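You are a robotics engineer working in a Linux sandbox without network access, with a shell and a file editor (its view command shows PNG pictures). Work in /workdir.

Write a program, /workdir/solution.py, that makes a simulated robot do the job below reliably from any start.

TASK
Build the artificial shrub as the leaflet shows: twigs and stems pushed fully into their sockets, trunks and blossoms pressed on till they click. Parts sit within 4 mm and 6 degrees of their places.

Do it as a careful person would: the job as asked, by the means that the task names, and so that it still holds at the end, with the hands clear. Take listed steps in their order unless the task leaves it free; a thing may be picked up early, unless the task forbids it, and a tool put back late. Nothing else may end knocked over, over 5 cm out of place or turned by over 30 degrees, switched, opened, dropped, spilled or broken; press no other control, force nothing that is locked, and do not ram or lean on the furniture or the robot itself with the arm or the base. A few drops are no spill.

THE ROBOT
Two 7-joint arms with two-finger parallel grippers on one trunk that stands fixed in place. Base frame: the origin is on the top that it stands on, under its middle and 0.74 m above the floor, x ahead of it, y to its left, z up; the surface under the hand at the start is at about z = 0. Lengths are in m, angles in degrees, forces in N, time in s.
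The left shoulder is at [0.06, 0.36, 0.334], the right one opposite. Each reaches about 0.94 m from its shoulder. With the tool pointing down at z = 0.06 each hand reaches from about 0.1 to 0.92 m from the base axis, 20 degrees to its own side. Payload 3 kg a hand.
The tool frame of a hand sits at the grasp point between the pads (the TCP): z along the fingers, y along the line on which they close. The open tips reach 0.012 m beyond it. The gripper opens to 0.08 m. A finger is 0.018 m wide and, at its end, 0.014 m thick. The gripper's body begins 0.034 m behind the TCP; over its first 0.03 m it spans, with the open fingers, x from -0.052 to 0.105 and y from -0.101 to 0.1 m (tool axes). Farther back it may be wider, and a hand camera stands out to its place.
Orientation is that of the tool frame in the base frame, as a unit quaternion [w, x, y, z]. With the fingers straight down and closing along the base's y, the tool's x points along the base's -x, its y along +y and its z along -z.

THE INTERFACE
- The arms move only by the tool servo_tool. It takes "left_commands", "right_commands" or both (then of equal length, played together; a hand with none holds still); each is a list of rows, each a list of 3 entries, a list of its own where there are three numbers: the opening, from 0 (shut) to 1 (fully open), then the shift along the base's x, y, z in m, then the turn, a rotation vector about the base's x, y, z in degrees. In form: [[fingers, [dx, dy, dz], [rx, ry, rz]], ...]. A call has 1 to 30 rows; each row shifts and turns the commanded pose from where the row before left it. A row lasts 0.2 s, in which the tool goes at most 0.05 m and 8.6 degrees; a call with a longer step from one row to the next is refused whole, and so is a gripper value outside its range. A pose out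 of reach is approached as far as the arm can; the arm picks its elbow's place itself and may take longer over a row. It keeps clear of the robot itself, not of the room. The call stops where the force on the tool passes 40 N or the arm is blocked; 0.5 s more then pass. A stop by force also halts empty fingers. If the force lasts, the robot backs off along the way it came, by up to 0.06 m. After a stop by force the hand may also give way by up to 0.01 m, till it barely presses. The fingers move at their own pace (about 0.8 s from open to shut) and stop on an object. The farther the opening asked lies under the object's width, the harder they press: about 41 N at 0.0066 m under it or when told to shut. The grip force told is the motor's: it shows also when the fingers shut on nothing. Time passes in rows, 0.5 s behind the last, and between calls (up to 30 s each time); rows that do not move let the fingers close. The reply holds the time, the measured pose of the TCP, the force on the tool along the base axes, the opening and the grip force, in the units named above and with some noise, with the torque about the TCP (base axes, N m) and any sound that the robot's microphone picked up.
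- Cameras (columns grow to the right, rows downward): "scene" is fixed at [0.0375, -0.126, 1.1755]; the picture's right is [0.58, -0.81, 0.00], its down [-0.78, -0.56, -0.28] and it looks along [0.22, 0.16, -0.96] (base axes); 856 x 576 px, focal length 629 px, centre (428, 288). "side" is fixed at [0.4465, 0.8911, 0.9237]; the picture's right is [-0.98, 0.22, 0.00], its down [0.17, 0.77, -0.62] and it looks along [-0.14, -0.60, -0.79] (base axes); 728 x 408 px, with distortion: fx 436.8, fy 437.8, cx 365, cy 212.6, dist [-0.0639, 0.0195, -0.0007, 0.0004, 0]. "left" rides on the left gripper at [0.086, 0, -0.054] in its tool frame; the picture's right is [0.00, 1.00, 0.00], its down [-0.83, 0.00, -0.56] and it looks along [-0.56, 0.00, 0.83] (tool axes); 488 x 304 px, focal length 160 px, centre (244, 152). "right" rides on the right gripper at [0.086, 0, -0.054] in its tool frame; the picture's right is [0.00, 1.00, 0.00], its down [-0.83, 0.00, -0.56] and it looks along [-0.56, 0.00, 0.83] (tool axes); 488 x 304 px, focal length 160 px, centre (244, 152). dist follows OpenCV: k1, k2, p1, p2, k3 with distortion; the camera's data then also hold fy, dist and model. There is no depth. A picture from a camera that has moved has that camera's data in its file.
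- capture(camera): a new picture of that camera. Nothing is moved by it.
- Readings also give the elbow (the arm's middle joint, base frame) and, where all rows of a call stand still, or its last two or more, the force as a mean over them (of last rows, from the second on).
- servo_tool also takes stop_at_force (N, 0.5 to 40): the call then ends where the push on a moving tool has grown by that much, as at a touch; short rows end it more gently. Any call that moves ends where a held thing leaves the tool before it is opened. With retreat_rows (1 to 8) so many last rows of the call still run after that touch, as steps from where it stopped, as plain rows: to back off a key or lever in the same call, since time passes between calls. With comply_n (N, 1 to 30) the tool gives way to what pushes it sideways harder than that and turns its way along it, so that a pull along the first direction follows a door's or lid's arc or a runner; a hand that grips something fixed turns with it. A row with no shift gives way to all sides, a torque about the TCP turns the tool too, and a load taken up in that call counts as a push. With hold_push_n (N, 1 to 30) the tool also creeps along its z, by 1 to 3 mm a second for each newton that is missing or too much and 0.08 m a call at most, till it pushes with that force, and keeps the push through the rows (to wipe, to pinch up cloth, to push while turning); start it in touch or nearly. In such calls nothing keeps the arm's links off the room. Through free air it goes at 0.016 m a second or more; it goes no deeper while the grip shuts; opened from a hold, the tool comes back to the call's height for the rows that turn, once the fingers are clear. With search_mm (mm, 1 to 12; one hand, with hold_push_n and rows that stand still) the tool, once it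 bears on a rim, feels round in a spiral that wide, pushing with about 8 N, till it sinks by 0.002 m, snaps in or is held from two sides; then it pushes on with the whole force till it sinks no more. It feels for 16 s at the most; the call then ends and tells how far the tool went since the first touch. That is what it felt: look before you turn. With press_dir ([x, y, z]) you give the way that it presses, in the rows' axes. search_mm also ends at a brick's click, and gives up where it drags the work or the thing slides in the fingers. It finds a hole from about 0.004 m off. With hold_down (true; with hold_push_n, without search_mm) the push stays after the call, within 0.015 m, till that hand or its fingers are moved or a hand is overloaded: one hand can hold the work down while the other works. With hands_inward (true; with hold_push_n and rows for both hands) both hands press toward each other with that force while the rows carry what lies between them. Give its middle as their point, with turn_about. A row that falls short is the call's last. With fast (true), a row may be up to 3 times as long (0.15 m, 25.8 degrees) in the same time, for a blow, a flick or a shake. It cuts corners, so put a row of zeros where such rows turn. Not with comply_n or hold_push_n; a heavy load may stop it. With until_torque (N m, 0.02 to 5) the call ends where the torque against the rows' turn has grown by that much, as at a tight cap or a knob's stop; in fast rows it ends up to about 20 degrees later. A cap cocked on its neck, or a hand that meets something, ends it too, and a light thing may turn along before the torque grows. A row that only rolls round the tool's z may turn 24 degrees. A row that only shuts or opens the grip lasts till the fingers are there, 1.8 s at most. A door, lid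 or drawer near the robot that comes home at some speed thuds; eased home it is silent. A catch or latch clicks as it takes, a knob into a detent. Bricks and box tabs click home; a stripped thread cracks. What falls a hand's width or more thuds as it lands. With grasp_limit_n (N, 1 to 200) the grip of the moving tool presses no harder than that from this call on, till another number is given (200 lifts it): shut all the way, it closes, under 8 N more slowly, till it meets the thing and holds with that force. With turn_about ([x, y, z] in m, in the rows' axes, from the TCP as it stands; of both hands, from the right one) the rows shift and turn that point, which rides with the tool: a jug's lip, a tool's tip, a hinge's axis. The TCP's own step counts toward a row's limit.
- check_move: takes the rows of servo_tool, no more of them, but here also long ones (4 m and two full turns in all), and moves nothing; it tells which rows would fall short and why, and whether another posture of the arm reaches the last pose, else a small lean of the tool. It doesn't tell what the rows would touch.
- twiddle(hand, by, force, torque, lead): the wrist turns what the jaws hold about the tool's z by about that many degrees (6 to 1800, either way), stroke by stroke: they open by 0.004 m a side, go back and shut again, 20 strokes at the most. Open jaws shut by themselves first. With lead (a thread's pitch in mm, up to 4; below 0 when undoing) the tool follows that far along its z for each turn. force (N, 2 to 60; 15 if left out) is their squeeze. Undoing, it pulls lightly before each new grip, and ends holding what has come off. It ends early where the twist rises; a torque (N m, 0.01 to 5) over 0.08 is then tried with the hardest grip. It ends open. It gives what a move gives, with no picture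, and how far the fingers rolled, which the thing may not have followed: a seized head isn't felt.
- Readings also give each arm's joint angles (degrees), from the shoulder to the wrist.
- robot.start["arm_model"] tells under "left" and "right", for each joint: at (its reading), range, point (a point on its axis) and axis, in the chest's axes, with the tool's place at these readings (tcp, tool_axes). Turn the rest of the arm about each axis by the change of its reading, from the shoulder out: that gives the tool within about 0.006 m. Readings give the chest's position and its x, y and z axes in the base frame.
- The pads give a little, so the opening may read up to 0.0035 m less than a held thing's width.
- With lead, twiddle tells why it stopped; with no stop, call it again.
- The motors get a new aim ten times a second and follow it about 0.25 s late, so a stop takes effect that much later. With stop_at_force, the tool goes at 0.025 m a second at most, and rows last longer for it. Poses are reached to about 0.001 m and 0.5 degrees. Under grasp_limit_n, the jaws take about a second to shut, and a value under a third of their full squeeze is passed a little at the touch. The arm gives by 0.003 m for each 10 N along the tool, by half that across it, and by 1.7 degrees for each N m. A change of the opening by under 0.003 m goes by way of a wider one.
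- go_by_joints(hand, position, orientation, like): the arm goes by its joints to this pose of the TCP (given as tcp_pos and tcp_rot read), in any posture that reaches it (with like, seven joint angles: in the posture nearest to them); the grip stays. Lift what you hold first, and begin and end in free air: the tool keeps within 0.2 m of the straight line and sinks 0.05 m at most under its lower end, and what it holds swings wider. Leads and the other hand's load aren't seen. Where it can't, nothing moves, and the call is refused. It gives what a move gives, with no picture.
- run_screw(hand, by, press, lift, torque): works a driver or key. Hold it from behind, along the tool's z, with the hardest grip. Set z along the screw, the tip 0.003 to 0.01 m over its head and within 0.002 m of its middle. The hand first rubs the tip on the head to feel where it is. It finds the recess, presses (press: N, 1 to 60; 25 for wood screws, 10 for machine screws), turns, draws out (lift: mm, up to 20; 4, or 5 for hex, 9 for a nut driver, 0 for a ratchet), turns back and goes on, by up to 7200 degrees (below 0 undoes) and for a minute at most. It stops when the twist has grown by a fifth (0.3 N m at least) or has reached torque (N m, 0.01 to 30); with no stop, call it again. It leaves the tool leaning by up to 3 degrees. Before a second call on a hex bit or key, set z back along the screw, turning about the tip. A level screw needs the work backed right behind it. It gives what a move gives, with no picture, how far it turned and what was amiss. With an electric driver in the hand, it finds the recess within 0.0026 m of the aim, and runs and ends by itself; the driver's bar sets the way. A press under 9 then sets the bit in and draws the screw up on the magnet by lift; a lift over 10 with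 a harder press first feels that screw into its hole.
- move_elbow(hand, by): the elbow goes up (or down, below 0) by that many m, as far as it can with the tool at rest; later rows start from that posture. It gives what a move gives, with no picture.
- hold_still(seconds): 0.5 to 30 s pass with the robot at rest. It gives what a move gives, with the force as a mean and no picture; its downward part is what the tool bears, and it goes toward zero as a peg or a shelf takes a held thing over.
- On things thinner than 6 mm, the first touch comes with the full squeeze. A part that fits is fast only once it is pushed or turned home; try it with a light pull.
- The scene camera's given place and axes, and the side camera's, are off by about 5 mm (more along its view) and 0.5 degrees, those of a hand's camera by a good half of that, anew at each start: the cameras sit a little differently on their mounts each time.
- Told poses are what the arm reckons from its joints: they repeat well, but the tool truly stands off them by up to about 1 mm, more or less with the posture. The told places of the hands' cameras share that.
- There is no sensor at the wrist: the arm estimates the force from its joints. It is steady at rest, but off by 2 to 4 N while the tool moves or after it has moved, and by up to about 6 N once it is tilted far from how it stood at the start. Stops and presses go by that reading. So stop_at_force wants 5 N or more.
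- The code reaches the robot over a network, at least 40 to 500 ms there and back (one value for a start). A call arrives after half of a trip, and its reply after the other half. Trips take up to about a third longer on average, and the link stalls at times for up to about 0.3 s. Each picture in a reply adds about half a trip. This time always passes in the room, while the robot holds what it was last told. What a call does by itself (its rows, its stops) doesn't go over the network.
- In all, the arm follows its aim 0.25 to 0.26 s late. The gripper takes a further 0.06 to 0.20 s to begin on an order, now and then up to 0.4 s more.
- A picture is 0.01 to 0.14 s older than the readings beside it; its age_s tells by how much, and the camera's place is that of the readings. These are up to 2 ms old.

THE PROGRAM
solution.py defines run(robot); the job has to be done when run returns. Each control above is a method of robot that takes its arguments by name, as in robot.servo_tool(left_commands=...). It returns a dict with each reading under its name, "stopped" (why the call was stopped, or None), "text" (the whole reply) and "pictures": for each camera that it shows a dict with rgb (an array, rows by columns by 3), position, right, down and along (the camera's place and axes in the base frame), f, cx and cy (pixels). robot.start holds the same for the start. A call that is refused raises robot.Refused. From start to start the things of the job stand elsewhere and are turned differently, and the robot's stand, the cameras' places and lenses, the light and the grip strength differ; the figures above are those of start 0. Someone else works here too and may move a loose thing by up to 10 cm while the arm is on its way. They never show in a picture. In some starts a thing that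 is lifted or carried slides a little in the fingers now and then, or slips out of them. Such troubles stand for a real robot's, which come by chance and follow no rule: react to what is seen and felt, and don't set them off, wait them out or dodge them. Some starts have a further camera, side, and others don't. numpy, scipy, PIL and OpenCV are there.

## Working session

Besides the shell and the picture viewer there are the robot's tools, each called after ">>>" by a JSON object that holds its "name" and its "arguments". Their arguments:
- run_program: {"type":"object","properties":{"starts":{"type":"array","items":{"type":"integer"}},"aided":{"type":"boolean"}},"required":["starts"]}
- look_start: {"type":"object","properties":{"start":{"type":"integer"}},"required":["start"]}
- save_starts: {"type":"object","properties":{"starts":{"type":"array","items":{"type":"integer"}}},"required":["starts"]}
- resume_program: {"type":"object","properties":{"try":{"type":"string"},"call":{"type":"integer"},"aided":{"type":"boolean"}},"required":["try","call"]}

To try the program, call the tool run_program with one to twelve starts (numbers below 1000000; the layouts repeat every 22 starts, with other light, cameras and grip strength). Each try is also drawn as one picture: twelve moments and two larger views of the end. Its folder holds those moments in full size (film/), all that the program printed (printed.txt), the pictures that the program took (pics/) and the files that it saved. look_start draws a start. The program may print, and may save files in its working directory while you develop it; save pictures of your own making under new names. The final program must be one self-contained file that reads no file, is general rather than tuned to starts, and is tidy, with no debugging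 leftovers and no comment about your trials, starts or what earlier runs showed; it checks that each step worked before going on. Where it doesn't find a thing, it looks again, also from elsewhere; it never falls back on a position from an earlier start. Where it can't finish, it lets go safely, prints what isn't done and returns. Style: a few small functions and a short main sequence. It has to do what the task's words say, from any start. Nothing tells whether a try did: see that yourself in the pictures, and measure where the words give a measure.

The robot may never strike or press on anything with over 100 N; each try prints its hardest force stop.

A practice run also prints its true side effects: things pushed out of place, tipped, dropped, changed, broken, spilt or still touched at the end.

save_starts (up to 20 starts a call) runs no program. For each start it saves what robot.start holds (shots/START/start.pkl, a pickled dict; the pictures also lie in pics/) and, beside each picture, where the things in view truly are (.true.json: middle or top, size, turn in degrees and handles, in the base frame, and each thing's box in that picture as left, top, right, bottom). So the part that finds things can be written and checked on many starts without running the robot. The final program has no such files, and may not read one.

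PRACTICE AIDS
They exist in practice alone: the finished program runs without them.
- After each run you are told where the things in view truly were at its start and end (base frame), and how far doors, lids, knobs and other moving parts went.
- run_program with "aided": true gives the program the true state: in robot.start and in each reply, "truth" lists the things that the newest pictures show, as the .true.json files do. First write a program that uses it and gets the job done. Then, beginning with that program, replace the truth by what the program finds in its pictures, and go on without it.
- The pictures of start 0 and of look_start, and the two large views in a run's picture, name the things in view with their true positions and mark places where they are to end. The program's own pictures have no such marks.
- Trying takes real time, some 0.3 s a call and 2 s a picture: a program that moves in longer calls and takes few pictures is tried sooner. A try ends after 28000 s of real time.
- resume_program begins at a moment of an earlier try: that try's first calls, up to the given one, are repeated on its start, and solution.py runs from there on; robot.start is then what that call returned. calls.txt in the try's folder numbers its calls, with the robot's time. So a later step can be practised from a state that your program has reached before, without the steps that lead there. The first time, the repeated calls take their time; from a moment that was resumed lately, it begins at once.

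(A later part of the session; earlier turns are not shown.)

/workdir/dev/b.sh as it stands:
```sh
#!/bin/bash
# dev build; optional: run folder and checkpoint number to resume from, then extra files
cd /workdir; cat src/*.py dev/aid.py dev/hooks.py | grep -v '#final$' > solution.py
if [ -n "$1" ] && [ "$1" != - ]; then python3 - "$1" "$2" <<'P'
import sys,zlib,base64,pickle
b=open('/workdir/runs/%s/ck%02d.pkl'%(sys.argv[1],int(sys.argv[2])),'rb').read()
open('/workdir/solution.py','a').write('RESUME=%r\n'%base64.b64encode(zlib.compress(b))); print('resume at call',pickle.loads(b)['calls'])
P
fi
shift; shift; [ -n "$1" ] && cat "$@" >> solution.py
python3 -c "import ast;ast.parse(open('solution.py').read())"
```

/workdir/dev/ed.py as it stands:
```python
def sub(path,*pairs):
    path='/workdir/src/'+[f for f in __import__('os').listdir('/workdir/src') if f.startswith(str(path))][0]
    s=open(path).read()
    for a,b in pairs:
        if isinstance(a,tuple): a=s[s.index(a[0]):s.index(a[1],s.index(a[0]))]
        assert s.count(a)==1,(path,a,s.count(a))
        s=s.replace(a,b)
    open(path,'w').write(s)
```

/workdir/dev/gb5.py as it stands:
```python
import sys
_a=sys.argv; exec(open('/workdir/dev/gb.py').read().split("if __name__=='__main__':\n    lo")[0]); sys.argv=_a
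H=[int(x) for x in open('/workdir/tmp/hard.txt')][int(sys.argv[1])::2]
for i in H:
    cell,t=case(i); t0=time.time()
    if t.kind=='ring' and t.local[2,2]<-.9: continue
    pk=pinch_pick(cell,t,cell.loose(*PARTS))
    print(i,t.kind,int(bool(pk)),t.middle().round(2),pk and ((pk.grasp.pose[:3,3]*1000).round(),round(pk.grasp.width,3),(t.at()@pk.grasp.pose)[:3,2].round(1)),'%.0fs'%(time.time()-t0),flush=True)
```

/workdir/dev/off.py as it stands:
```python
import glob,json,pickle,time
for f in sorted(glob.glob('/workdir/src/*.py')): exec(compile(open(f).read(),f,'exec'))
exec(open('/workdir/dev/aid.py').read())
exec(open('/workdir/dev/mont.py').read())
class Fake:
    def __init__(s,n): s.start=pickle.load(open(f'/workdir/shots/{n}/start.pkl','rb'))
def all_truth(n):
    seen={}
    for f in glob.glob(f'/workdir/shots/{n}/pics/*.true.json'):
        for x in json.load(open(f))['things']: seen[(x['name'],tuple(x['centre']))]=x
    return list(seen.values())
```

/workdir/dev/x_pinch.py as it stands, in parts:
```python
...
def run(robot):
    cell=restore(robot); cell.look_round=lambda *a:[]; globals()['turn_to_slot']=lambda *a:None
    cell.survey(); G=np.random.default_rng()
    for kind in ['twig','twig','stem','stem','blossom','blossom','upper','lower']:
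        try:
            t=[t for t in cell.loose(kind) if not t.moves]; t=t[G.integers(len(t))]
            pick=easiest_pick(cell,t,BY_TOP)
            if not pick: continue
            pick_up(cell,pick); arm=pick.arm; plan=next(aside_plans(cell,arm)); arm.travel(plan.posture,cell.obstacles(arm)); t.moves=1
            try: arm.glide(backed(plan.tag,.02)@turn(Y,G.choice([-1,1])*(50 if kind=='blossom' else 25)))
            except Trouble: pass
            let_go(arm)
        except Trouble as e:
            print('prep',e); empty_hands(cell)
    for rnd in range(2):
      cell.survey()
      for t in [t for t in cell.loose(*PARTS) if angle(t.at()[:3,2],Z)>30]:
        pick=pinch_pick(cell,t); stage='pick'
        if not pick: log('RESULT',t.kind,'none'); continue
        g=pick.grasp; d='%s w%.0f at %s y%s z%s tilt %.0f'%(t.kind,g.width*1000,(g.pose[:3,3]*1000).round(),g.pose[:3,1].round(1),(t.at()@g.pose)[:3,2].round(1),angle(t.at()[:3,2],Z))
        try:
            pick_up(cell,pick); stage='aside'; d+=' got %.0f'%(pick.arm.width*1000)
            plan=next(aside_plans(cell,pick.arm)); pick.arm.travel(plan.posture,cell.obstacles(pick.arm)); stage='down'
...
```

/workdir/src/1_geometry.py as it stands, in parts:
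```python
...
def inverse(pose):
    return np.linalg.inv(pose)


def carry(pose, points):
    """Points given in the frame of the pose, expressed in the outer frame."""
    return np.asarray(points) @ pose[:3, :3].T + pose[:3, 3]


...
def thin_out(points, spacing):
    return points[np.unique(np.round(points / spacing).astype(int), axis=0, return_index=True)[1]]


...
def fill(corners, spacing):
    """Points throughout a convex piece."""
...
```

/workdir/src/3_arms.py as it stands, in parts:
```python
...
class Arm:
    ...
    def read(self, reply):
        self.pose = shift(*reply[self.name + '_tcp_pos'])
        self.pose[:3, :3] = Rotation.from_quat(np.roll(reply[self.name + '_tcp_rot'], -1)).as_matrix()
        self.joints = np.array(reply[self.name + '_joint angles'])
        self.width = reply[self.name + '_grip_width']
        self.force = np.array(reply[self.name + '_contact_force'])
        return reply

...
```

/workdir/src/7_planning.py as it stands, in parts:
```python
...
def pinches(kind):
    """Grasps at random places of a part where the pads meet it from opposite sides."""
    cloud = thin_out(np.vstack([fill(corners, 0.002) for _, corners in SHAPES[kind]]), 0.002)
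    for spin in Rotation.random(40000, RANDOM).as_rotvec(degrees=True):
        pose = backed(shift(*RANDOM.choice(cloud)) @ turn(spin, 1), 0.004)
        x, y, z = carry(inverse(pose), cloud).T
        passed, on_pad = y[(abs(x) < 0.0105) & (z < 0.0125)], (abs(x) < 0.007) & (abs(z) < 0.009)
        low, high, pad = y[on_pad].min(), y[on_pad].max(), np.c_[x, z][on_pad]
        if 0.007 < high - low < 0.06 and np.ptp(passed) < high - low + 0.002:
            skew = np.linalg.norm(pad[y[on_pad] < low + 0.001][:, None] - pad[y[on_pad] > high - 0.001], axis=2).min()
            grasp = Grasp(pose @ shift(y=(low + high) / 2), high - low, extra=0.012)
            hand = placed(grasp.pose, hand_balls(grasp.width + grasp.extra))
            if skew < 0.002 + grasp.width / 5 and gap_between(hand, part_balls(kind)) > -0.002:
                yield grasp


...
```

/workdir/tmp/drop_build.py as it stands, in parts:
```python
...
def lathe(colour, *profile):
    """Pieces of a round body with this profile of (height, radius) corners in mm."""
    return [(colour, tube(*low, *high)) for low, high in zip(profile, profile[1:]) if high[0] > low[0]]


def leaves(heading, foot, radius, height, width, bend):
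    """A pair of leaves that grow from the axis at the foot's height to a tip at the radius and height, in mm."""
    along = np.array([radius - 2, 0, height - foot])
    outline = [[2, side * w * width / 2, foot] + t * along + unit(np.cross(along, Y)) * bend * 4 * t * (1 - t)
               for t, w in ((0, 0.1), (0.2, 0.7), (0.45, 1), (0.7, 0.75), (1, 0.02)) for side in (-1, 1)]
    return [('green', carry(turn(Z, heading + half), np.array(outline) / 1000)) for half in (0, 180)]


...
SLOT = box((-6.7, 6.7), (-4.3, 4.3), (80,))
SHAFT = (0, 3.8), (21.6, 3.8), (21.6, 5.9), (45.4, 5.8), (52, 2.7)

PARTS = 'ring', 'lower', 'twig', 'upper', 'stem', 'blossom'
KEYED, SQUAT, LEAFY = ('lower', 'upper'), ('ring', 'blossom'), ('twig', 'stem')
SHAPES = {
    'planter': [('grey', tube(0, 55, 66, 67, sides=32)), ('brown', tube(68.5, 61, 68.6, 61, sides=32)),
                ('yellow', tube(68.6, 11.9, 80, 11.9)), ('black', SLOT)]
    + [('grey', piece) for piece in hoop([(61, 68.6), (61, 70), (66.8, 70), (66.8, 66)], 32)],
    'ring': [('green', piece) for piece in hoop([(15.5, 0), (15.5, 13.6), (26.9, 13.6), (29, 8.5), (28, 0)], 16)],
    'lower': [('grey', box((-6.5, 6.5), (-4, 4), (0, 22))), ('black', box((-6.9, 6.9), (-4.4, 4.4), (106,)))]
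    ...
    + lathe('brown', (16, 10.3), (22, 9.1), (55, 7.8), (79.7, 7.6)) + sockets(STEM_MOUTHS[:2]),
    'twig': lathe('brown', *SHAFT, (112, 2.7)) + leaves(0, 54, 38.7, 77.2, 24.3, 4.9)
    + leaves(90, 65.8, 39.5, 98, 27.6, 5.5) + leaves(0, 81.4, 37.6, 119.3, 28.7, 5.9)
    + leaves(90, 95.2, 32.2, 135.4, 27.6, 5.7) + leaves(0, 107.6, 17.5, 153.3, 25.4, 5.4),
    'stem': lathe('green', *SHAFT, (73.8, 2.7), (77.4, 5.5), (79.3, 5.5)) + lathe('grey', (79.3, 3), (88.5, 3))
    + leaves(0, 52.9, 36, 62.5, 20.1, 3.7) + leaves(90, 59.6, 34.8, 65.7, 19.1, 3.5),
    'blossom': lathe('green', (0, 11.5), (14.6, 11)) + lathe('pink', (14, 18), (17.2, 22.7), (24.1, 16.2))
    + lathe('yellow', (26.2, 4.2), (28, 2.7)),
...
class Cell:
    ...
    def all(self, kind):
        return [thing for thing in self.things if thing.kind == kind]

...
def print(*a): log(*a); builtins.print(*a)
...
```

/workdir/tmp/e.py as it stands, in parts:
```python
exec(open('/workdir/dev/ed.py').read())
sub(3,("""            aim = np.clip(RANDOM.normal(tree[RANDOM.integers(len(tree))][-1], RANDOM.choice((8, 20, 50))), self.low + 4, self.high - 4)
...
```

```bash
cd /workdir && for s in 4 9 13; do echo == $s; grep -n "RESULT\|stop\|press\|empty\|ASIDE" runs/083_start$s/log.txt | cut -c1-200 | head -60; done
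```

```text
== 4
75: 200 #120       reply servo_tool stops so far: 1, the hardest at 40 N | stopped in row 9 (right hand): the force on the tool passed its limit at 40 N (the readings are from after the stop); the com
143: 416 #235 ASIDE twig [[0.0, 0.0, 1.0], [0.51, 0.13, -0.0]] 12
146: 426 #242 RESULT ok twig w39 at [ 21.   2. 128.] y[-0.6  0.3  0.7] z[ 0.1  0.4 -0.9] tilt 75 got 36 there 36 ends 0
156: 449 #259 ASIDE stem [[-0.0, -0.0, 1.0], [0.54, 0.28, -0.0]] 12
159: 458 #266 RESULT ok stem w49 at [-10.   8.  66.] y[0.7 0.7 0.1] z[-0.3 -0.  -0.9] tilt 72 got 45 there 45 ends 0
169: 480 #280 ASIDE twig [[0.0, 0.0, 1.0], [0.57, -0.02, 0.0]] 12
171: 490 #288 RESULT fail down twig w54 at [-14.  10.  77.] y[-0.9 -0.4 -0.1] z[-0.1 -0.2 -1. ] tilt 75 got 50 there 50 [80, 41] the twig is not where it was
173: 498 #291       reply go_by_joints heard: thud, thud, thud | stops so far: 1, the hardest at 40 N
182: 520 #306 ASIDE stem [[-0.426, -0.897, -0.121], [0.433, -0.469, 0.042]] 12
184: 530 #313 RESULT fail down stem w40 at [ 4. 15. 72.] y[ 0.3 -0.8  0.6] z[-0.3  0.6 -0.8] tilt 72 got 38 there 38 [80, 80] the stem is not where it was
194: 556 #330 ASIDE lower [[0.69, 0.72, -0.075], [0.487, -0.175, 0.04]] 12
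195: 562 #333       reply servo_tool stops so far: 1, the hardest at 40 N | stopped in row 12 (right hand): the force on the tool changed by as much as was asked; the commanded pose now lies on the ro
197: 566 #337 RESULT fail down lower w16 at [-7. 35. 82.] y[ 0.7  0.2 -0.7] z[-0.2 -0.7 -0.7] tilt 113 got 14 there 14 [80, 80] the lower is not where it was
207: 606 #357 ASIDE upper [[-0.942, -0.28, -0.186], [0.623, 0.458, 0.022]] 12
208: 613 #360       reply servo_tool stops so far: 1, the hardest at 40 N | stopped in row 12 (left hand): the force on the tool changed by as much as was asked; the commanded pose now lies on the row
211: 617 #364 RESULT ok upper w53 at [10. 11. 58.] y[-0.7 -0.   0.7] z[-0.2  0.1 -1. ] tilt 93 got 53 there 53 ends 93
246: 726 #424 ASIDE lower [[-0.0, -0.0, 1.0], [0.54, -0.05, 0.0]] 12
248: 736 #431 RESULT fail down lower w26 at [ -1.   1. 102.] y[1.  0.1 0.2] z[-0.5 -0.5 -0.7] tilt 72 got 20 there 20 [80, 80] the lower is not where it was
254: 758 #441       reply servo_tool stops so far: 2, the hardest at 40 N | stopped in row 1 (left hand): the force on the tool passed its limit at 40 N (the readings are from after the stop); the com
255: 758 #441 RESULT fail pick upper w51 at [-9. 13. 34.] y[ 0.9 -0.1 -0.5] z[-0.1  0.1 -1. ] tilt 93 [0, 80] the left arm was stopped
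265: 787 #460 ASIDE stem [[0.0, 0.0, 1.0], [0.57, 0.04, 0.0]] 12
268: 796 #467 RESULT ok stem w49 at [-16.  14.  66.] y[0.8 0.6 0.2] z[-0.6  0.2 -0.8] tilt 72 got 46 there 46 ends 0
278: 822 #484 ASIDE stem [[-0.0, -0.0, 1.0], [0.39, -0.53, 0.0]] 12
281: 831 #491 RESULT ok stem w48 at [ -8. -10.  63.] y[ 0.6 -0.8  0.2] z[-0.1  0.5 -0.9] tilt 72 got 45 there 45 ends 0
== 9
93: 249 #157       reply servo_tool stops so far: 1, the hardest at 45 N | stopped in row 1 (right hand): the force on the tool passed its limit at 45 N (the readings are from after the stop); the com
160: 414 #255 ASIDE stem [[0.0, -0.0, 1.0], [0.51, 0.37, 0.0]] 12
162: 423 #262 RESULT fail down stem w42 at [ 5. 16. 74.] y[ 0.2 -0.9  0.5] z[-0.3 -0.6 -0.7] tilt 72 got 40 there 40 [80, 40] the stem is not where it was
167: 440 #272       reply servo_tool stops so far: 2, the hardest at 45 N | stopped in row 2 (left hand): the force on the tool passed its limit at 41 N (the readings are from after the stop); the com
168: 440 #272 RESULT fail pick twig w56 at [-11.  21.  80.] y[-0.5 -0.6 -0.6] z[ 0.3  0.1 -0.9] tilt 75 [80, 40] the left arm was stopped
172: 449 #278       reply servo_tool stops so far: 3, the hardest at 45 N | stopped in row 4 (left hand): the force on the tool passed its limit at 40 N (the readings are from after the stop); the com
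173: 449 #278 RESULT fail pick stem w12 at [ -1. -34.  68.] y[-0.9  0.1  0.3] z[-0.2  0.5 -0.8] tilt 72 [57, 40] the left arm was stopped
183: 475 #294 ASIDE blossom [[0.319, -0.042, -0.947], [0.5, -0.074, 0.028]] 12
186: 484 #301 RESULT ok blossom w21 at [ 7. -9. -4.] y[-0.8 -0.6  0.1] z[-0.3 -0.  -1. ] tilt 180 got 22 there 22 ends 164
192: 519 #314       reply servo_tool stops so far: 4, the hardest at 51 N | stopped in row 4 (left hand): the force on the tool passed its limit at 51 N (the readings are from after the stop); the com
193: 519 #314 RESULT fail pick upper w52 at [-13. -10.  29.] y[ 0.9  0.  -0.4] z[ 0.  0. -1.] tilt 93 [65, 80] the left arm was stopped
196: 527 #319 RESULT fail pick lower w56 at [-12.  13.  42.] y[ 0.8  0.1 -0.6] z[ 0.3 -0.1 -0.9] tilt 69 [68, 80] the lower is not where it was
201: 543 #329       reply servo_tool stops so far: 5, the hardest at 51 N | stopped in row 1 (left hand): the force on the tool passed its limit at 48 N (the readings are from after the stop); the com
202: 543 #329 RESULT fail pick twig w52 at [-18. -20. 117.] y[-0.5  0.7 -0.4] z[-0.4  0.2 -0.9] tilt 75 [69, 80] the left arm was stopped
212: 572 #346 ASIDE blossom [[-0.283, -0.492, -0.823], [0.329, -0.532, 0.029]] 12
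213: 578 #349       reply servo_tool stops so far: 5, the hardest at 51 N | stopped in row 12 (right hand): the force on the tool changed by as much as was asked; the commanded pose now lies on the ro
216: 582 #354 RESULT fail down blossom w23 at [-0.  1. -3.] y[-1.  -0.2  0. ] z[-0.   0.5 -0.8] tilt 177 got 23 there 23 [66, 80] the blossom is not where it was
264: 681 #409       reply servo_tool stops so far: 6, the hardest at 51 N | stopped in row 2 (right hand): the force on the tool passed its limit at 40 N (the readings are from after the stop); the co
265: 681 #409 RESULT fail pick twig w59 at [-19.   9.  98.] y[ 0.5  0.4 -0.8] z[ 0.1 -0.3 -1. ] tilt 75 [66, 8] the right arm was stopped
266: 681 #410 ASIDE twig [[0.0, -0.0, 1.0], [0.54, 0.04, 0.0]] 12
267: 684 #411       reply go_by_joints stops so far: 6, the hardest at 51 N | stopped (right hand): the held thing left the tool; the commanded pose is now the measured one
268: 684 #411 empty the right arm was stopped
278: 705 #425 ASIDE blossom [[0.262, -0.056, -0.963], [0.567, -0.019, 0.028]] 12
281: 718 #433 RESULT ok blossom w23 at [ 3. -3. -3.] y[-0.6 -0.8  0.1] z[-0.2  0.1 -1. ] tilt 178 got 23 there 23 ends 173
284: 744 #443 RESULT fail pick upper w51 at [-14.   9.  28.] y[-0.9 -0.   0.4] z[-0.1  0.2 -1. ] tilt 93 [65, 80] the upper is not where it was
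294: 784 #466 ASIDE stem [[0.0, -0.0, 1.0], [0.27, -0.29, 0.0]] 12
297: 800 #476 RESULT ok stem w35 at [ 2. -9. 75.] y[-0.1  0.6  0.8] z[ 0.4 -0.2 -0.9] tilt 72 got 32 there 32 ends 0
304: 812 #485 RESULT fail pick twig w57 at [-22. -16. 101.] y[-0.5  0.7  0.4] z[-0.4  0.2 -0.9] tilt 75 [65, 4] the fingers did not close on the twig as they should
314: 844 #504 ASIDE blossom [[-0.285, -0.437, -0.853], [0.331, -0.529, 0.029]] 12
316: 863 #513       reply servo_tool stops so far: 6, the hardest at 51 N | stopped in row 11 (right hand): the force on the tool changed by as much as was asked; the commanded pose now lies on the ro
318: 866 #517 RESULT fail down blossom w23 at [-5. -2. -3.] y[ 0.4 -0.9  0. ] z[-0.6 -0.1 -0.8] tilt 178 got 23 there 23 [65, 80] the blossom is not where it was
325: 897 #532 RESULT fail pick lower w17 at [-2. 31. 84.] y[ 0.8  0.2 -0.6] z[ 0.2  0.  -1. ] tilt 70 [40, 80] the left arm fell short
== 13
76: 214 #139       reply servo_tool stops so far: 1, the hardest at 42 N | stopped in row 9 (left hand): the force on the tool passed its limit at 42 N (the readings are from after the stop); the comm
153: 402 #255       reply servo_tool stops so far: 1, the hardest at 42 N | stopped in row 2 (right hand): the held thing left the tool; the commanded pose is now the measured one
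154: 402 #255 RESULT fail pick twig w60 at [-19. -13. 100.] y[ 0.7 -0.4 -0.6] z[-0.4  0.1 -0.9] tilt 75 [41, 14] the right arm was stopped
155: 402 #256 ASIDE twig [[-0.0, 0.0, 1.0], [0.48, -0.01, 0.0]] 12
158: 417 #266 empty the twig is not where it was
168: 441 #283 ASIDE twig [[-0.0, -0.0, 1.0], [0.39, 0.38, 0.0]] 12
171: 449 #290 RESULT ok twig w50 at [-13.  15. 121.] y[-0.7 -0.5 -0.5] z[-0.1 -0.5 -0.9] tilt 75 got 48 there 48 ends 0
181: 468 #305 ASIDE stem [[-0.336, -0.91, -0.242], [0.31, 0.576, 0.049]] 12
182: 474 #308       reply servo_tool stops so far: 1, the hardest at 42 N | stopped in row 12 (left hand): the force on the tool changed by as much as was asked; the commanded pose now lies on the row
184: 477 #312 RESULT fail down stem w44 at [17.  1. 76.] y[-0.9  0.3  0.3] z[-0.3 -0.6 -0.7] tilt 72 got 41 there 41 [80, 80] the stem is not where it was
194: 503 #330 ASIDE stem [[-0.0, -0.0, 1.0], [0.57, 0.05, 0.0]] 12
197: 512 #337 RESULT ok stem w50 at [13. 10. 67.] y[-0.8  0.6 -0. ] z[-0.1  0.1 -1. ] tilt 72 got 47 there 47 ends 0
207: 530 #351 ASIDE blossom [[0.09, 0.063, -0.994], [0.181, -0.16, 0.028]] 12
210: 539 #358 RESULT ok blossom w23 at [-0.  1. -2.] y[-1.  -0.   0.1] z[ 0.  -0.1 -1. ] tilt 178 got 23 there 23 ends 175
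220: 572 #378 ASIDE blossom [[0.323, 0.104, -0.941], [0.451, -0.129, 0.028]] 12
221: 578 #381       reply servo_tool stops so far: 1, the hardest at 42 N | stopped in row 12 (right hand): the force on the tool changed by as much as was asked; the commanded pose now lies on the ro
225: 583 #386 RESULT ok blossom w23 at [ 0. -0. -3.] y[ 0.6 -0.8  0.1] z[-0.4  0.1 -0.9] tilt 179 got 23 there 23 ends 159
235: 611 #403 ASIDE lower [[0.389, -0.921, -0.015], [0.196, -0.17, 0.038]] 12
237: 620 #410 RESULT fail down lower w49 at [  9. -13.  91.] y[-0.2 -0.8 -0.6] z[-0.4 -0.3 -0.9] tilt 116 got 50 there 49 [80, 80] the lower is not where it was
247: 651 #427 ASIDE upper [[0.641, 0.658, -0.394], [0.329, -0.46, 0.038]] 12
250: 660 #434 RESULT ok upper w49 at [-4. 10. 42.] y[ 0.8 -0.1 -0.6] z[-0.   0.5 -0.9] tilt 93 got 47 there 47 ends 111
283: 753 #492 ASIDE stem [[0.112, -0.784, -0.611], [0.288, 0.564, 0.061]] 12
285: 762 #499 RESULT fail down stem w49 at [15. 14. 66.] y[-0.8  0.6 -0.1] z[-0.3 -0.8 -0.6] tilt 72 got 46 there 46 [80, 80] the stem is not where it was
296: 788 #517 ASIDE blossom [[-0.097, -0.014, -0.995], [0.42, 0.23, 0.028]] 12
297: 794 #520       reply servo_tool stops so far: 1, the hardest at 42 N | stopped in row 12 (left hand): the force on the tool changed by as much as was asked; the commanded pose now lies on the row
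300: 797 #524 RESULT ok blossom w23 at [-0.  1. -1.] y[-1.  -0.3  0. ] z[-0.1  0.  -1. ] tilt 179 got 23 there 22 ends 176
310: 828 #544 ASIDE blossom [[0.45, 0.023, -0.893], [0.442, -0.127, 0.029]] 12
311: 834 #547       reply servo_tool stops so far: 1, the hardest at 42 N | stopped in row 12 (right hand): the force on the tool changed by as much as was asked; the commanded pose now lies on the ro
313: 837 #551 RESULT fail down blossom w36 at [-7. -1.  3.] y[ 0.8  0.6 -0.2] z[ 0.  -0.4 -0.9] tilt 179 got 36 there 36 [80, 80] the blossom is not where it was
323: 851 #562 ASIDE upper [[0.935, 0.351, 0.043], [0.304, -0.443, 0.01]] 12
326: 860 #569 RESULT ok upper w54 at [-9. 11. 58.] y[0.6 0.  0.8] z[-0.2 -0.  -1. ] tilt 95 got 53 there 53 ends 92
336: 887 #585 ASIDE twig [[0.0, 0.0, 1.0], [0.48, 0.08, 0.0]] 12
337: 892 #588       reply servo_tool stops so far: 1, the hardest at 42 N | stopped in row 12 (left hand): the force on the tool changed by as much as was asked; the commanded pose now lies on the row
340: 895 #592 RESULT ok twig w57 at [-18. -22.  84.] y[ 0.5 -0.6  0.5] z[-0.1  0.3 -1. ] tilt 75 got 55 there 55 ends 0
353: 920 #610 ASIDE lower [[0.265, -0.951, -0.16], [0.166, -0.108, 0.046]] 12
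355: 928 #617 RESULT fail down lower w17 at [-39.   5.  48.] y[-0.   0.7  0.7] z[-0.2  0.2 -0.9] tilt 116 got 14 there 14 [80, 80] the lower is not where it was
```

```bash
cd /workdir && cat dev/pic.py dev/hooks.py | cut -c1-220
```

```text
# python3 dev/pic.py RUN cols scale calls... -> tmp/a.png : the program's pictures by call number
import sys,glob,cv2,numpy as np
exec(open('/workdir/dev/mont.py').read())
run=sys.argv[1]; caps=[l.split()[0] for l in open(f'/workdir/runs/{run}/calls.txt') if 'capture' in l]
F=sorted((f for f in glob.glob(f'/workdir/runs/{run}/pics/*.png') if '/000_' not in f),key=lambda f:int(f.split('/')[-1].split('_')[0]))
caps=caps[-len(F):]; ims=[]
for c in sys.argv[4:]:
    f=F[caps.index(c)]; im=(255*(cv2.imread(f)/255.)**.6).astype(np.uint8); s=float(sys.argv[3])
    im=cv2.resize(im,None,fx=s,fy=s,interpolation=cv2.INTER_CUBIC); cv2.putText(im,c+' '+f[-9:-4],(2,14),0,.5,(0,255,255),1); ims.append(im)
mont(ims,int(sys.argv[2]),'/workdir/tmp/a.png')
# ---- development hooks
import os, io, base64, zlib
KIND2={**KIND,**{k:k for k in('twig block','stem block','trunk block','leaflet')}}
STATE={'n':0,'truth':[],'calls':0,'ck':0}
class Counter:
    def __init__(s,robot): s.r=robot; s.start=robot.start; s.Refused=robot.Refused
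    def __getattr__(s,name):
        f=getattr(s.r,name)
        def g(**k):
            rep=f(**k); STATE['calls']+=1; STATE['clock']=rep.get('clock',STATE.get('clock',0))
            t=extra_text(rep)
            if name!='capture' and 'left_joint angles' in rep:
                with open('moves.txt','a') as fo: builtins.print(STATE['calls'],name,k.get('hand') or [x for x in k if 'commands' in x][:1],rep['left_joint angles'],rep['right_joint angles'],rep['left_tcp_pos'],rep['righ
            if name!='capture' and name!='check_move' and ('heard' in t or rep.get('stopped') or 'reach' in t): log('      reply',name,t[:200])
            return rep
        return g
def keep(cell,view,reply):
    view.truth=reply.get('truth',[]); STATE['truth']=view.truth; STATE['last']=view; STATE['n']+=1; view.n=STATE['n']
def true_of(thing,truth):
    c=thing.at()[:3,3]+thing.at()[:3,2]*HEIGHT.get(thing.kind,0)/2
    t=min((t for t in truth if KIND2.get(t['name'])==thing.kind),key=lambda t:np.linalg.norm(t['centre']-c),default=None)
    return '' if not t else '%s err %s tilt %.0f/%d'%(thing.kind,((c-t['centre'])*1000).round(1),angle(thing.at()[:3,2],Z),t['tilt'])
def overlay2(v,wanted,things,centre,half=50,k=4):
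    c=v.project(centre)[0]; o=np.round(np.clip(c,0,v.size)-half); M=np.array([[k,0,-k*(o[0]-.5)-.5],[0,k,-k*(o[1]-.5)-.5]])
    im=cv2.warpAffine((255*(v.image[...,::-1]/255)**.55).astype(np.uint8),M,(2*half*k,)*2,flags=cv2.INTER_CUBIC)
    for th,col,ol in v.outlines(wanted,things):
        for p in v.project(carry(th.at(v),ol[:,:3]))[0]: cv2.circle(im,tuple(((p-o)*k).astype(int)),1,(255,255,0) if th is wanted[0] else (0,255,255),-1)
    return im
def check(cell,thing,tag,views=None,host=None):
    views=(views or [STATE['last']])[-2:]; truth=[t for v in views for t in v.truth]
    if truth: log('      ',tag,true_of(thing,truth),'|',true_of(host,truth) if host else '')
    ims=[overlay2(v,[thing]+([host] if host else []),cell.things,thing.at(v)[:3,3]+thing.at(v)[:3,2]*(.012 if host else HEIGHT[thing.kind]/2),*((50,4) if host else(100,2))) for v in views]
    cv2.imwrite('v%03d_%s.jpg'%(STATE['n'],thing.kind),np.hstack(ims))
def state_of(cell):
    grips=[a.grip for a in cell.arms]
    ix=lambda p:None if p is None else ('arm',grips.index(p)) if p in grips else cell.things.index(p)
    return dict(things=[(t.kind,t.local,ix(t.parent),t.sunk,t.seat and [i for i,s in enumerate(JOINTS[t.kind][1]) if s is t.seat.local][0],t.home,t.moves) for t in cell.things],cleared=cell.cleared,
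        arms=[(a.camera.local,a.grey,a.opening) for a in cell.arms],model=cell.robot.start['arm_model'],chest=cell.robot.start['chest position'],calls=STATE['calls'],n=STATE['n'],ck=STATE['ck'],joints=[a.joints for a in 
def checkpoint(cell):
    STATE['ck']+=1; pickle.dump(state_of(cell),open('ck%02d.pkl'%STATE['ck'],'wb')); log('CHECKPOINT',STATE['ck'],'call',STATE['calls'])
    if STATE['ck']==1: log('things',len(cell.things),'missing',cell.missing(STOCK))
RESUME=None
def restore(robot):
    robot=Counter(robot)
    if not RESUME: return Cell(robot)
    return rebuild(robot,pickle.loads(zlib.decompress(base64.b64decode(RESUME))))
def rebuild(robot,S):
    pic=dict(position=[0,0,0],right=X,down=Y,along=Z)
    robot.start={**robot.start,'arm_model':S['model'],'chest position':S['chest'],'pictures':dict(left=pic,right=pic)}; cell=Cell(robot); STATE.update(calls=S['calls'],n=S['n'],ck=S['ck']-1)
    for a,(c,g,o) in zip(cell.arms,S['arms']): a.camera.local,a.grey,a.opening=c,g,o
    cell.things=[Thing(k,l) for k,l,*_ in S['things']]
    cell.cleared=S['cleared']; cell.survey=lambda:delattr(cell,'survey')
    for t,(k,l,p,sunk,seat,home,moves) in zip(cell.things,S['things']):
        t.parent=None if p is None else cell.arms[p[1]].grip if isinstance(p,tuple) else cell.things[p]; t.sunk,t.home,t.moves=sunk,home,moves
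        if isinstance(p,tuple): cell.arms[p[1]].load=t
        if seat is not None: t.seat=Frame(JOINTS[k][1][seat],t.parent)
    return cell
import builtins
def log(*a):
    with open('log.txt','a') as f: builtins.print('%4.0f #%d'%(STATE.get('clock',0),STATE['calls']),*a,file=f)
def print(*a): log(*a); builtins.print(*a)
def dump_views(cell,views,name):
    V=[dict(png=cv2.imencode('.png',v.image.astype(np.uint8))[1],arm=v.arm.name,f=v.focal,c=v.centre,balls=v.balls,tools={a.name:p for a,(p,s) in v.tools.items()},truth=v.truth) for v in views]
    pickle.dump((state_of(cell),V),open(name,'wb'))
_fly=Cell.fly_over
def _fly2(s):
    _fly(s); STATE['sv']=STATE.get('sv',0)+1; dump_views(s,s.views,'sv%02d.pkl'%STATE['sv']); log('SURVEY',STATE['sv'],len(s.views),'views')
Cell.fly_over=_fly2
```

```bash
cd /workdir && export OMP_NUM_THREADS=1 && grep capture runs/083_start9/calls.txt | awk '$1>235 && $1<275{print $1}' | xargs; grep capture runs/083_start4/calls.txt | awk '$1>266 && $1<292{print $1}' | xargs; sed -n 150,163p runs/083_start9/log.txt | cut -c1-200; sed -n 160,172p runs/083_start4/log.txt | cut -c1-200
```

```text
236 238 240 246 249 253 262 269
270 273 277 288
 363 #240 calibrated 0.69 [ 92.2   1.3 -59.4] [ 84.9  -0.9 -52.4]
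 363 #240 PICK stem [0.496 0.397 0.003] left tilt 12 h 74 cost -0.3 None
 402 #246     settle stem [0.79]
 402 #246        loose stem err [ 1.1  0.4 -0.5] tilt 72/72 | 
 405 #249     settle stem [0.75]
 405 #249        loose stem err [0.7 1.6 1.2] tilt 72/72 | 
 407 #250   width 0.0398 F [ 0.2 -0.2  1.7]
 410 #253     settle stem [0.81]
 410 #253   in hand [-1.  -1.3  1.1 -0.5  0.9  1.7] 0.70 -> 0.81
 410 #253        held stem err [ 0.4  1.2 -0.4] tilt 73/73 | 
 414 #255 ASIDE stem [[0.0, -0.0, 1.0], [0.51, 0.37, 0.0]] 12
 423 #262     settle stem [0.]
 423 #262 RESULT fail down stem w42 at [ 5. 16. 74.] y[ 0.2 -0.9  0.5] z[-0.3 -0.6 -0.7] tilt 72 got 40 there 40 [80, 40] the stem is not where it was
 423 #262 PICK twig [ 0.565 -0.041  0.003] left tilt -92 h 80 cost -0.1 None
 458 #266 PICK twig [ 0.53  -0.03   0.004] left tilt -77 h 77 cost -0.3 None
 464 #270     settle twig [0.82]
 464 #270        loose twig err [1.1 0.4 1.1] tilt 75/75 | 
 467 #273     settle twig [0.78]
 467 #273        loose twig err [1.5 0.5 1.3] tilt 75/75 | 
 469 #274   width 0.0498 F [ 0.6 -0.7  0.1]
 472 #277     settle twig [0.75]
 472 #277   in hand [-0.2  0.2  0.3  0.1  0.2 -0. ] 0.75 -> 0.75
 472 #277        held twig err [1.1 0.  1.1] tilt 75/75 | 
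 480 #280 ASIDE twig [[0.0, 0.0, 1.0], [0.57, -0.02, 0.0]] 12
 490 #288     settle twig [0.03]
 490 #288 RESULT fail down twig w54 at [-14.  10.  77.] y[-0.9 -0.4 -0.1] z[-0.1 -0.2 -1. ] tilt 75 got 50 there 50 [80, 41] the twig is not where it was
 490 #288 PICK stem [ 0.416 -0.523  0.003] right tilt 99 h 72 cost -0.2 None
```

```bash
cd /workdir && export OMP_NUM_THREADS=1 && python3 dev/pic.py 083_start9 2 1.4 253 262 && cp tmp/a.png tmp/b.png && python3 dev/pic.py 083_start4 2 1.4 277 288 && python3 -c "
import cv2,numpy as np
cv2.imwrite('/workdir/tmp/a.png',np.vstack([cv2.imread('/workdir/tmp/b.png'),cv2.imread('/workdir/tmp/a.png')]))"
```

```text
(no output)
```

View /workdir/tmp/a.png

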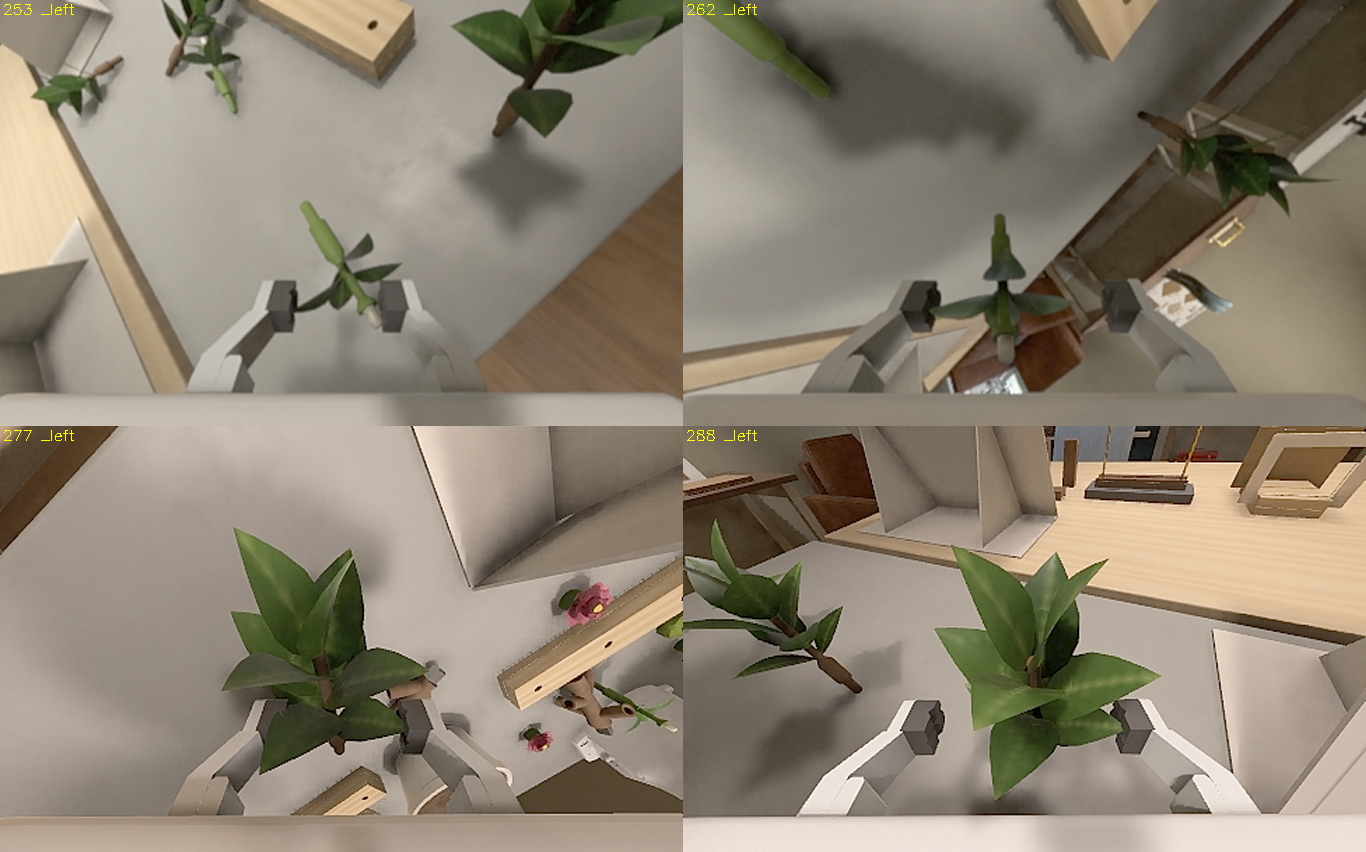

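```bash
cd /workdir && export OMP_NUM_THREADS=1 OPENBLAS_NUM_THREADS=1 && grep -n "def leaves" -A12 src/1_geometry.py; cat dev/gb.py | cut -c1-200 | head -40; cat > tmp/bl.py <<'P'
exec(open('/workdir/dev/off.py').read())
for kind in PARTS[1:]:
    cloud = thin_out(np.vstack([fill(corners, 0.002) for _, corners in SHAPES[kind]]), 0.002)
    tips=np.array([c[np.argmax(np.linalg.norm(c-c[0],axis=1))] for n,c in SHAPES[kind] if n=='leaf']) if kind in LEAFY else None
    R=[]
    for g in itertools.islice(pinches(kind),600):
        x,y,z=carry(inverse(g.pose),cloud).T; on=(abs(x)<.009)&(abs(z)<.011); yy=y[on]
        n=min((yy<yy.min()+.003).sum(),(yy>yy.max()-.003).sum())
        d=9
        if tips is not None and len(tips):
            t=carry(inverse(g.pose),tips); t=t[(abs(t[:,0])<.011)&(abs(t[:,2])<.013)]
            if len(t): d=(g.width/2-abs(t[:,1])).min()
        R.append((g.width,n,d))
    R=np.array(R); print(kind,len(R),[n for n,_ in SHAPES[kind]][-1],'n pct',np.percentile(R[:,1],[10,25,50,75,90]),'tip share',(R[:,2]<.002).mean(),'n of tips',np.percentile(R[R[:,2]<.002,1],[10,50,90]) if (R[:,2]<.002).any() else '', 'n of others',np.percentile(R[R[:,2]>=.002,1],[10,50,90]))
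P
python3 tmp/bl.py
```

```text
119:def leaves(heading, foot, radius, height, width, bend):
120-    """A pair of leaves that grow from the axis at the foot's height to a tip at the radius and height, in mm."""
121-    along = np.array([radius - 2, 0, height - foot])
122-    outline = [[2, side * w * width / 2, foot] + t * along + unit(np.cross(along, Y)) * bend * 4 * t * (1 - t)
123-               for t, w in ((0, 0.1), (0.2, 0.7), (0.45, 1), (0.7, 0.75), (1, 0.02)) for side in (-1, 1)]
124-    return [('green', carry(turn(Z, heading + half), np.array(outline) / 1000)) for half in (0, 180)]
125-
126-
127-def fill(corners, spacing):
128-    """Points throughout a convex piece."""
129-    for _ in range(2 if len(corners) <= 8 else 1):
130-        steps = np.linspace(0, 1, int(np.linalg.norm(np.ptp(corners, axis=0)) / spacing) + 2)[:, None, None, None]
131-        seeds = corners[::len(corners) // 64 + 1]
# graspability benchmark: python3 dev/gb.py make | run [kinds]
import sys
_argv=sys.argv; sys.argv=['x']
src=open('/workdir/dev/sim.py').read().split("if __name__")[0]; exec(src); sys.argv=_argv
def stage(cell,kind,g):
    """mount everything that comes before this kind, and some of the kind"""
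    for k in PARTS[:PARTS.index(kind)+1]:
        n=STOCK[k] if k!=kind else g.integers(STOCK[k])
        for _ in range(n):
            seats=open_seats(cell.things,k); t=cell.loose(k)[g.integers(len(cell.loose(k)))]
            t.mount(seats[g.integers(len(seats))],0 if k in KEYED else g.uniform(0,360))
def case(i):
    g=np.random.default_rng(i); kind=g.choice(['ring','lower','upper']+['twig']*4+['stem']*3+['blossom']*3)
    cell=world(int(g.integers(22))); stage(cell,kind,g); t=cell.loose(kind)[0]; R=[r for r in rests(kind) if (kind in SQUAT and not (kind=='ring' and abs(r[2,2])<.5)) or abs(r[2,2])<.55]
    if kind in SQUAT: R=R+[np.eye(4)]*(len(R)//2+1)
    pot=cell.planter().local[:2,3]; c0=t.local[:2,3].copy()
    col=np.vstack([a.body(a.joints)[1][0][:4] for a in cell.arms]+[POLE[-11:]])
    tree=cKDTree(np.vstack([o.cloud() for o in cell.things if o is not t]))
    def under(m):
        l=carry(inverse(cell.all('leaflet')[0].local),m) if cell.all('leaflet') else (1,1,1)
        return abs(l[0])<.21 and -.0965<l[1]<.1
    def free(T):
        c=carry(T,CLOUDS[kind]); m=c.mean(0)
        if np.linalg.norm(m[:2]-pot)<.06 or not -.03<m[0]<.7 or abs(m[1]-pot[1])>.6: return False
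        return tree.query(c)[0].min()>.003 and not under(m) and gap_between(np.c_[c,0*c[:,0]],col)>0
    while 1:
        u=g.random(); p=c0+g.normal(0,.05,2) if u<.35 else pot+g.normal(0,.12,2) if u<.75 else c0+g.normal(0,.15,2)
        T=shift(*p)@turn(Z,g.uniform(0,360))@R[g.integers(len(R))]
        if free(T): break
    d=unit(np.r_[g.normal(0,1,2),0])*.004
    for _ in range(int(g.exponential(12))):
        if free(shift(*d)@T): T=shift(*d)@T
    t.local=T; t.sunk=0; return cell,t
if __name__=='__main__':
    lo,hi=int(sys.argv[1]),int(sys.argv[2])
    for i in range(lo,hi):
        cell,t=case(i); t0=time.time(); pk=any_pick(cell,t,[o for o in cell.loose(*PARTS)])
        print(i,t.kind,'ok' if pk else 'FAIL',t.middle().round(2),'pot %.2f'%np.linalg.norm((t.middle()-cell.planter().local[:3,3])[:2]),'tilt %.0f'%angle(t.local[:3,2],Z),'%.0fs'%(time.time()-t0),flu
lower 600 black n pct [16. 21. 30. 38. 57.] tip share 0.0 n of tips  n of others [16. 30. 57.]
twig 600 green n pct [ 7.  10.  16.5 31.  54. ] tip share 0.0 n of tips  n of others [ 7.  16.5 54. ]
upper 600 black n pct [17. 22. 31. 42. 57.] tip share 0.0 n of tips  n of others [17. 31. 57.]
stem 600 green n pct [ 6.  8. 16. 40. 55.] tip share 0.0 n of tips  n of others [ 6. 16. 55.]
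blossom 600 yellow n pct [16.  20.  28.  33.  38.1] tip share 0.0 n of tips  n of others [16.  28.  38.1]
```

```bash
cd /workdir && export OMP_NUM_THREADS=1 OPENBLAS_NUM_THREADS=1 && sed -i "s/tips=np.array(.*/tips=np.array([c[-1] for n,c in SHAPES[kind] if len(c)==10]) if kind in LEAFY else None/; s/for kind in PARTS\[1:\]/for kind in LEAFY/" tmp/bl.py && cat >> tmp/bl.py <<'P'
    for th in (8,10,12,15,20): print('  th',th,'kept tips %.2f others %.2f'%((R[R[:,2]<.002,1]>=th).mean(),(R[R[:,2]>=.002,1]>=th).mean()))
P
python3 tmp/bl.py
```

```text
twig 600 green n pct [ 7. 10. 17. 34. 55.] tip share 0.49833333333333335 n of tips [ 6. 12. 22.] n of others [12. 33. 66.]
  th 8 kept tips 0.79 others 0.98
  th 10 kept tips 0.60 others 0.95
  th 12 kept tips 0.50 others 0.91
  th 15 kept tips 0.37 others 0.79
  th 20 kept tips 0.18 others 0.68
stem 600 green n pct [ 6.  9. 17. 42. 59.] tip share 0.31166666666666665 n of tips [ 5.  7. 11.] n of others [11.2 35.  65.8]
  th 8 kept tips 0.44 others 0.97
  th 10 kept tips 0.21 others 0.94
  th 12 kept tips 0.07 others 0.90
  th 15 kept tips 0.01 others 0.78
  th 20 kept tips 0.01 others 0.69
```

```bash
cd /workdir && export OMP_NUM_THREADS=1 OPENBLAS_NUM_THREADS=1 && python3 - <<'P'
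exec(open('/workdir/dev/ed.py').read())
sub(2,("""    'twig': lathe('brown', *SHAFT, (112, 2.7)) + leaves(0, 54, 38.7, 77.2, 24.3, 4.9)
    + leaves(90, 65.8, 39.5, 98, 27.6, 5.5) + leaves(0, 81.4, 37.6, 119.3, 28.7, 5.9)
    + leaves(90, 95.2, 32.2, 135.4, 27.6, 5.7) + leaves(0, 107.6, 17.5, 153.3, 25.4, 5.4),
    'stem': lathe('green', *SHAFT, (73.8, 2.7), (77.4, 5.5), (79.3, 5.5)) + lathe('grey', (79.3, 3), (88.5, 3))
    + leaves(0, 52.9, 36, 62.5, 20.1, 3.7) + leaves(90, 59.6, 34.8, 65.7, 19.1, 3.5),
""","""    'twig': lathe('brown', *SHAFT, (112, 2.7)) + FOLIAGE['twig'],
    'stem': lathe('green', *SHAFT, (73.8, 2.7), (77.4, 5.5), (79.3, 5.5)) + lathe('grey', (79.3, 3), (88.5, 3)) + FOLIAGE['stem'],
"""),
("""(52, 2.7)

PARTS""","""(52, 2.7)
FOLIAGE = {'twig': leaves(0, 54, 38.7, 77.2, 24.3, 4.9) + leaves(90, 65.8, 39.5, 98, 27.6, 5.5)
           + leaves(0, 81.4, 37.6, 119.3, 28.7, 5.9) + leaves(90, 95.2, 32.2, 135.4, 27.6, 5.7)
           + leaves(0, 107.6, 17.5, 153.3, 25.4, 5.4),
           'stem': leaves(0, 52.9, 36, 62.5, 20.1, 3.7) + leaves(90, 59.6, 34.8, 65.7, 19.1, 3.5)}

PARTS"""))
sub(7,('''where the pads meet it from opposite sides."""
''','''where the pads meet it from opposite sides, but on no leaf's tip, which sticks in a pad."""
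    tips = np.reshape([corners[-1] for _, corners in FOLIAGE.get(kind, ())], (-1, 3))
'''),
("""            if skew < 0.002 + grasp.width / 5 and gap_between""","""            pricks = (abs(abs(carry(inverse(grasp.pose), tips)) - Y * grasp.width / 2) < (0.011, 0.003, 0.013)).all(1).any()
            if skew < 0.002 + grasp.width / 5 and not pricks and gap_between"""))
P
(timeout 570 python3 dev/gb5.py 0 > tmp/g0.txt 2>&1 & timeout 570 python3 dev/gb5.py 1 > tmp/g1.txt 2>&1; wait); cat tmp/g0.txt tmp/g1.txt | awk '{print $2,$3}' | sort | uniq -c; tail -n2 tmp/g0.txt tmp/g1.txt
```

```text
     14 blossom 0
     13 blossom 1
      4 lower 1
      6 ring 1
      1 stem 0
     20 stem 1
      1 twig 0
      8 twig 1
      4 upper 0
     11 upper 1
==> tmp/g0.txt <==
663 blossom 0 [0.33 0.05 0.02] None 19s
690 stem 1 [ 0.45 -0.15  0.03] (array([-12.,  -2.,  74.]), np.float64(0.037), array([ 0.1, -0.6, -0.8])) 7s

==> tmp/g1.txt <==
668 stem 1 [0.4  0.13 0.03] (array([-3., -8., 75.]), np.float64(0.034), array([-0.4, -0.2, -0.9])) 3s
693 blossom 1 [ 0.43 -0.2   0.02] (array([-8.,  5., 17.]), np.float64(0.035), array([-0.4,  0.3, -0.9])) 22s
```

```bash
cd /workdir && sed "s/for kind in \['twig','twig','stem','stem','blossom','blossom','upper','lower'\]/for kind in ['twig','twig','twig','stem','stem','stem']/; s/for rnd in range(2)/for rnd in range(3)/" dev/x_pinch.py > dev/x_pinch2.py && bash dev/b.sh - - dev/x_pinch2.py
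```

```text
(no output)
```

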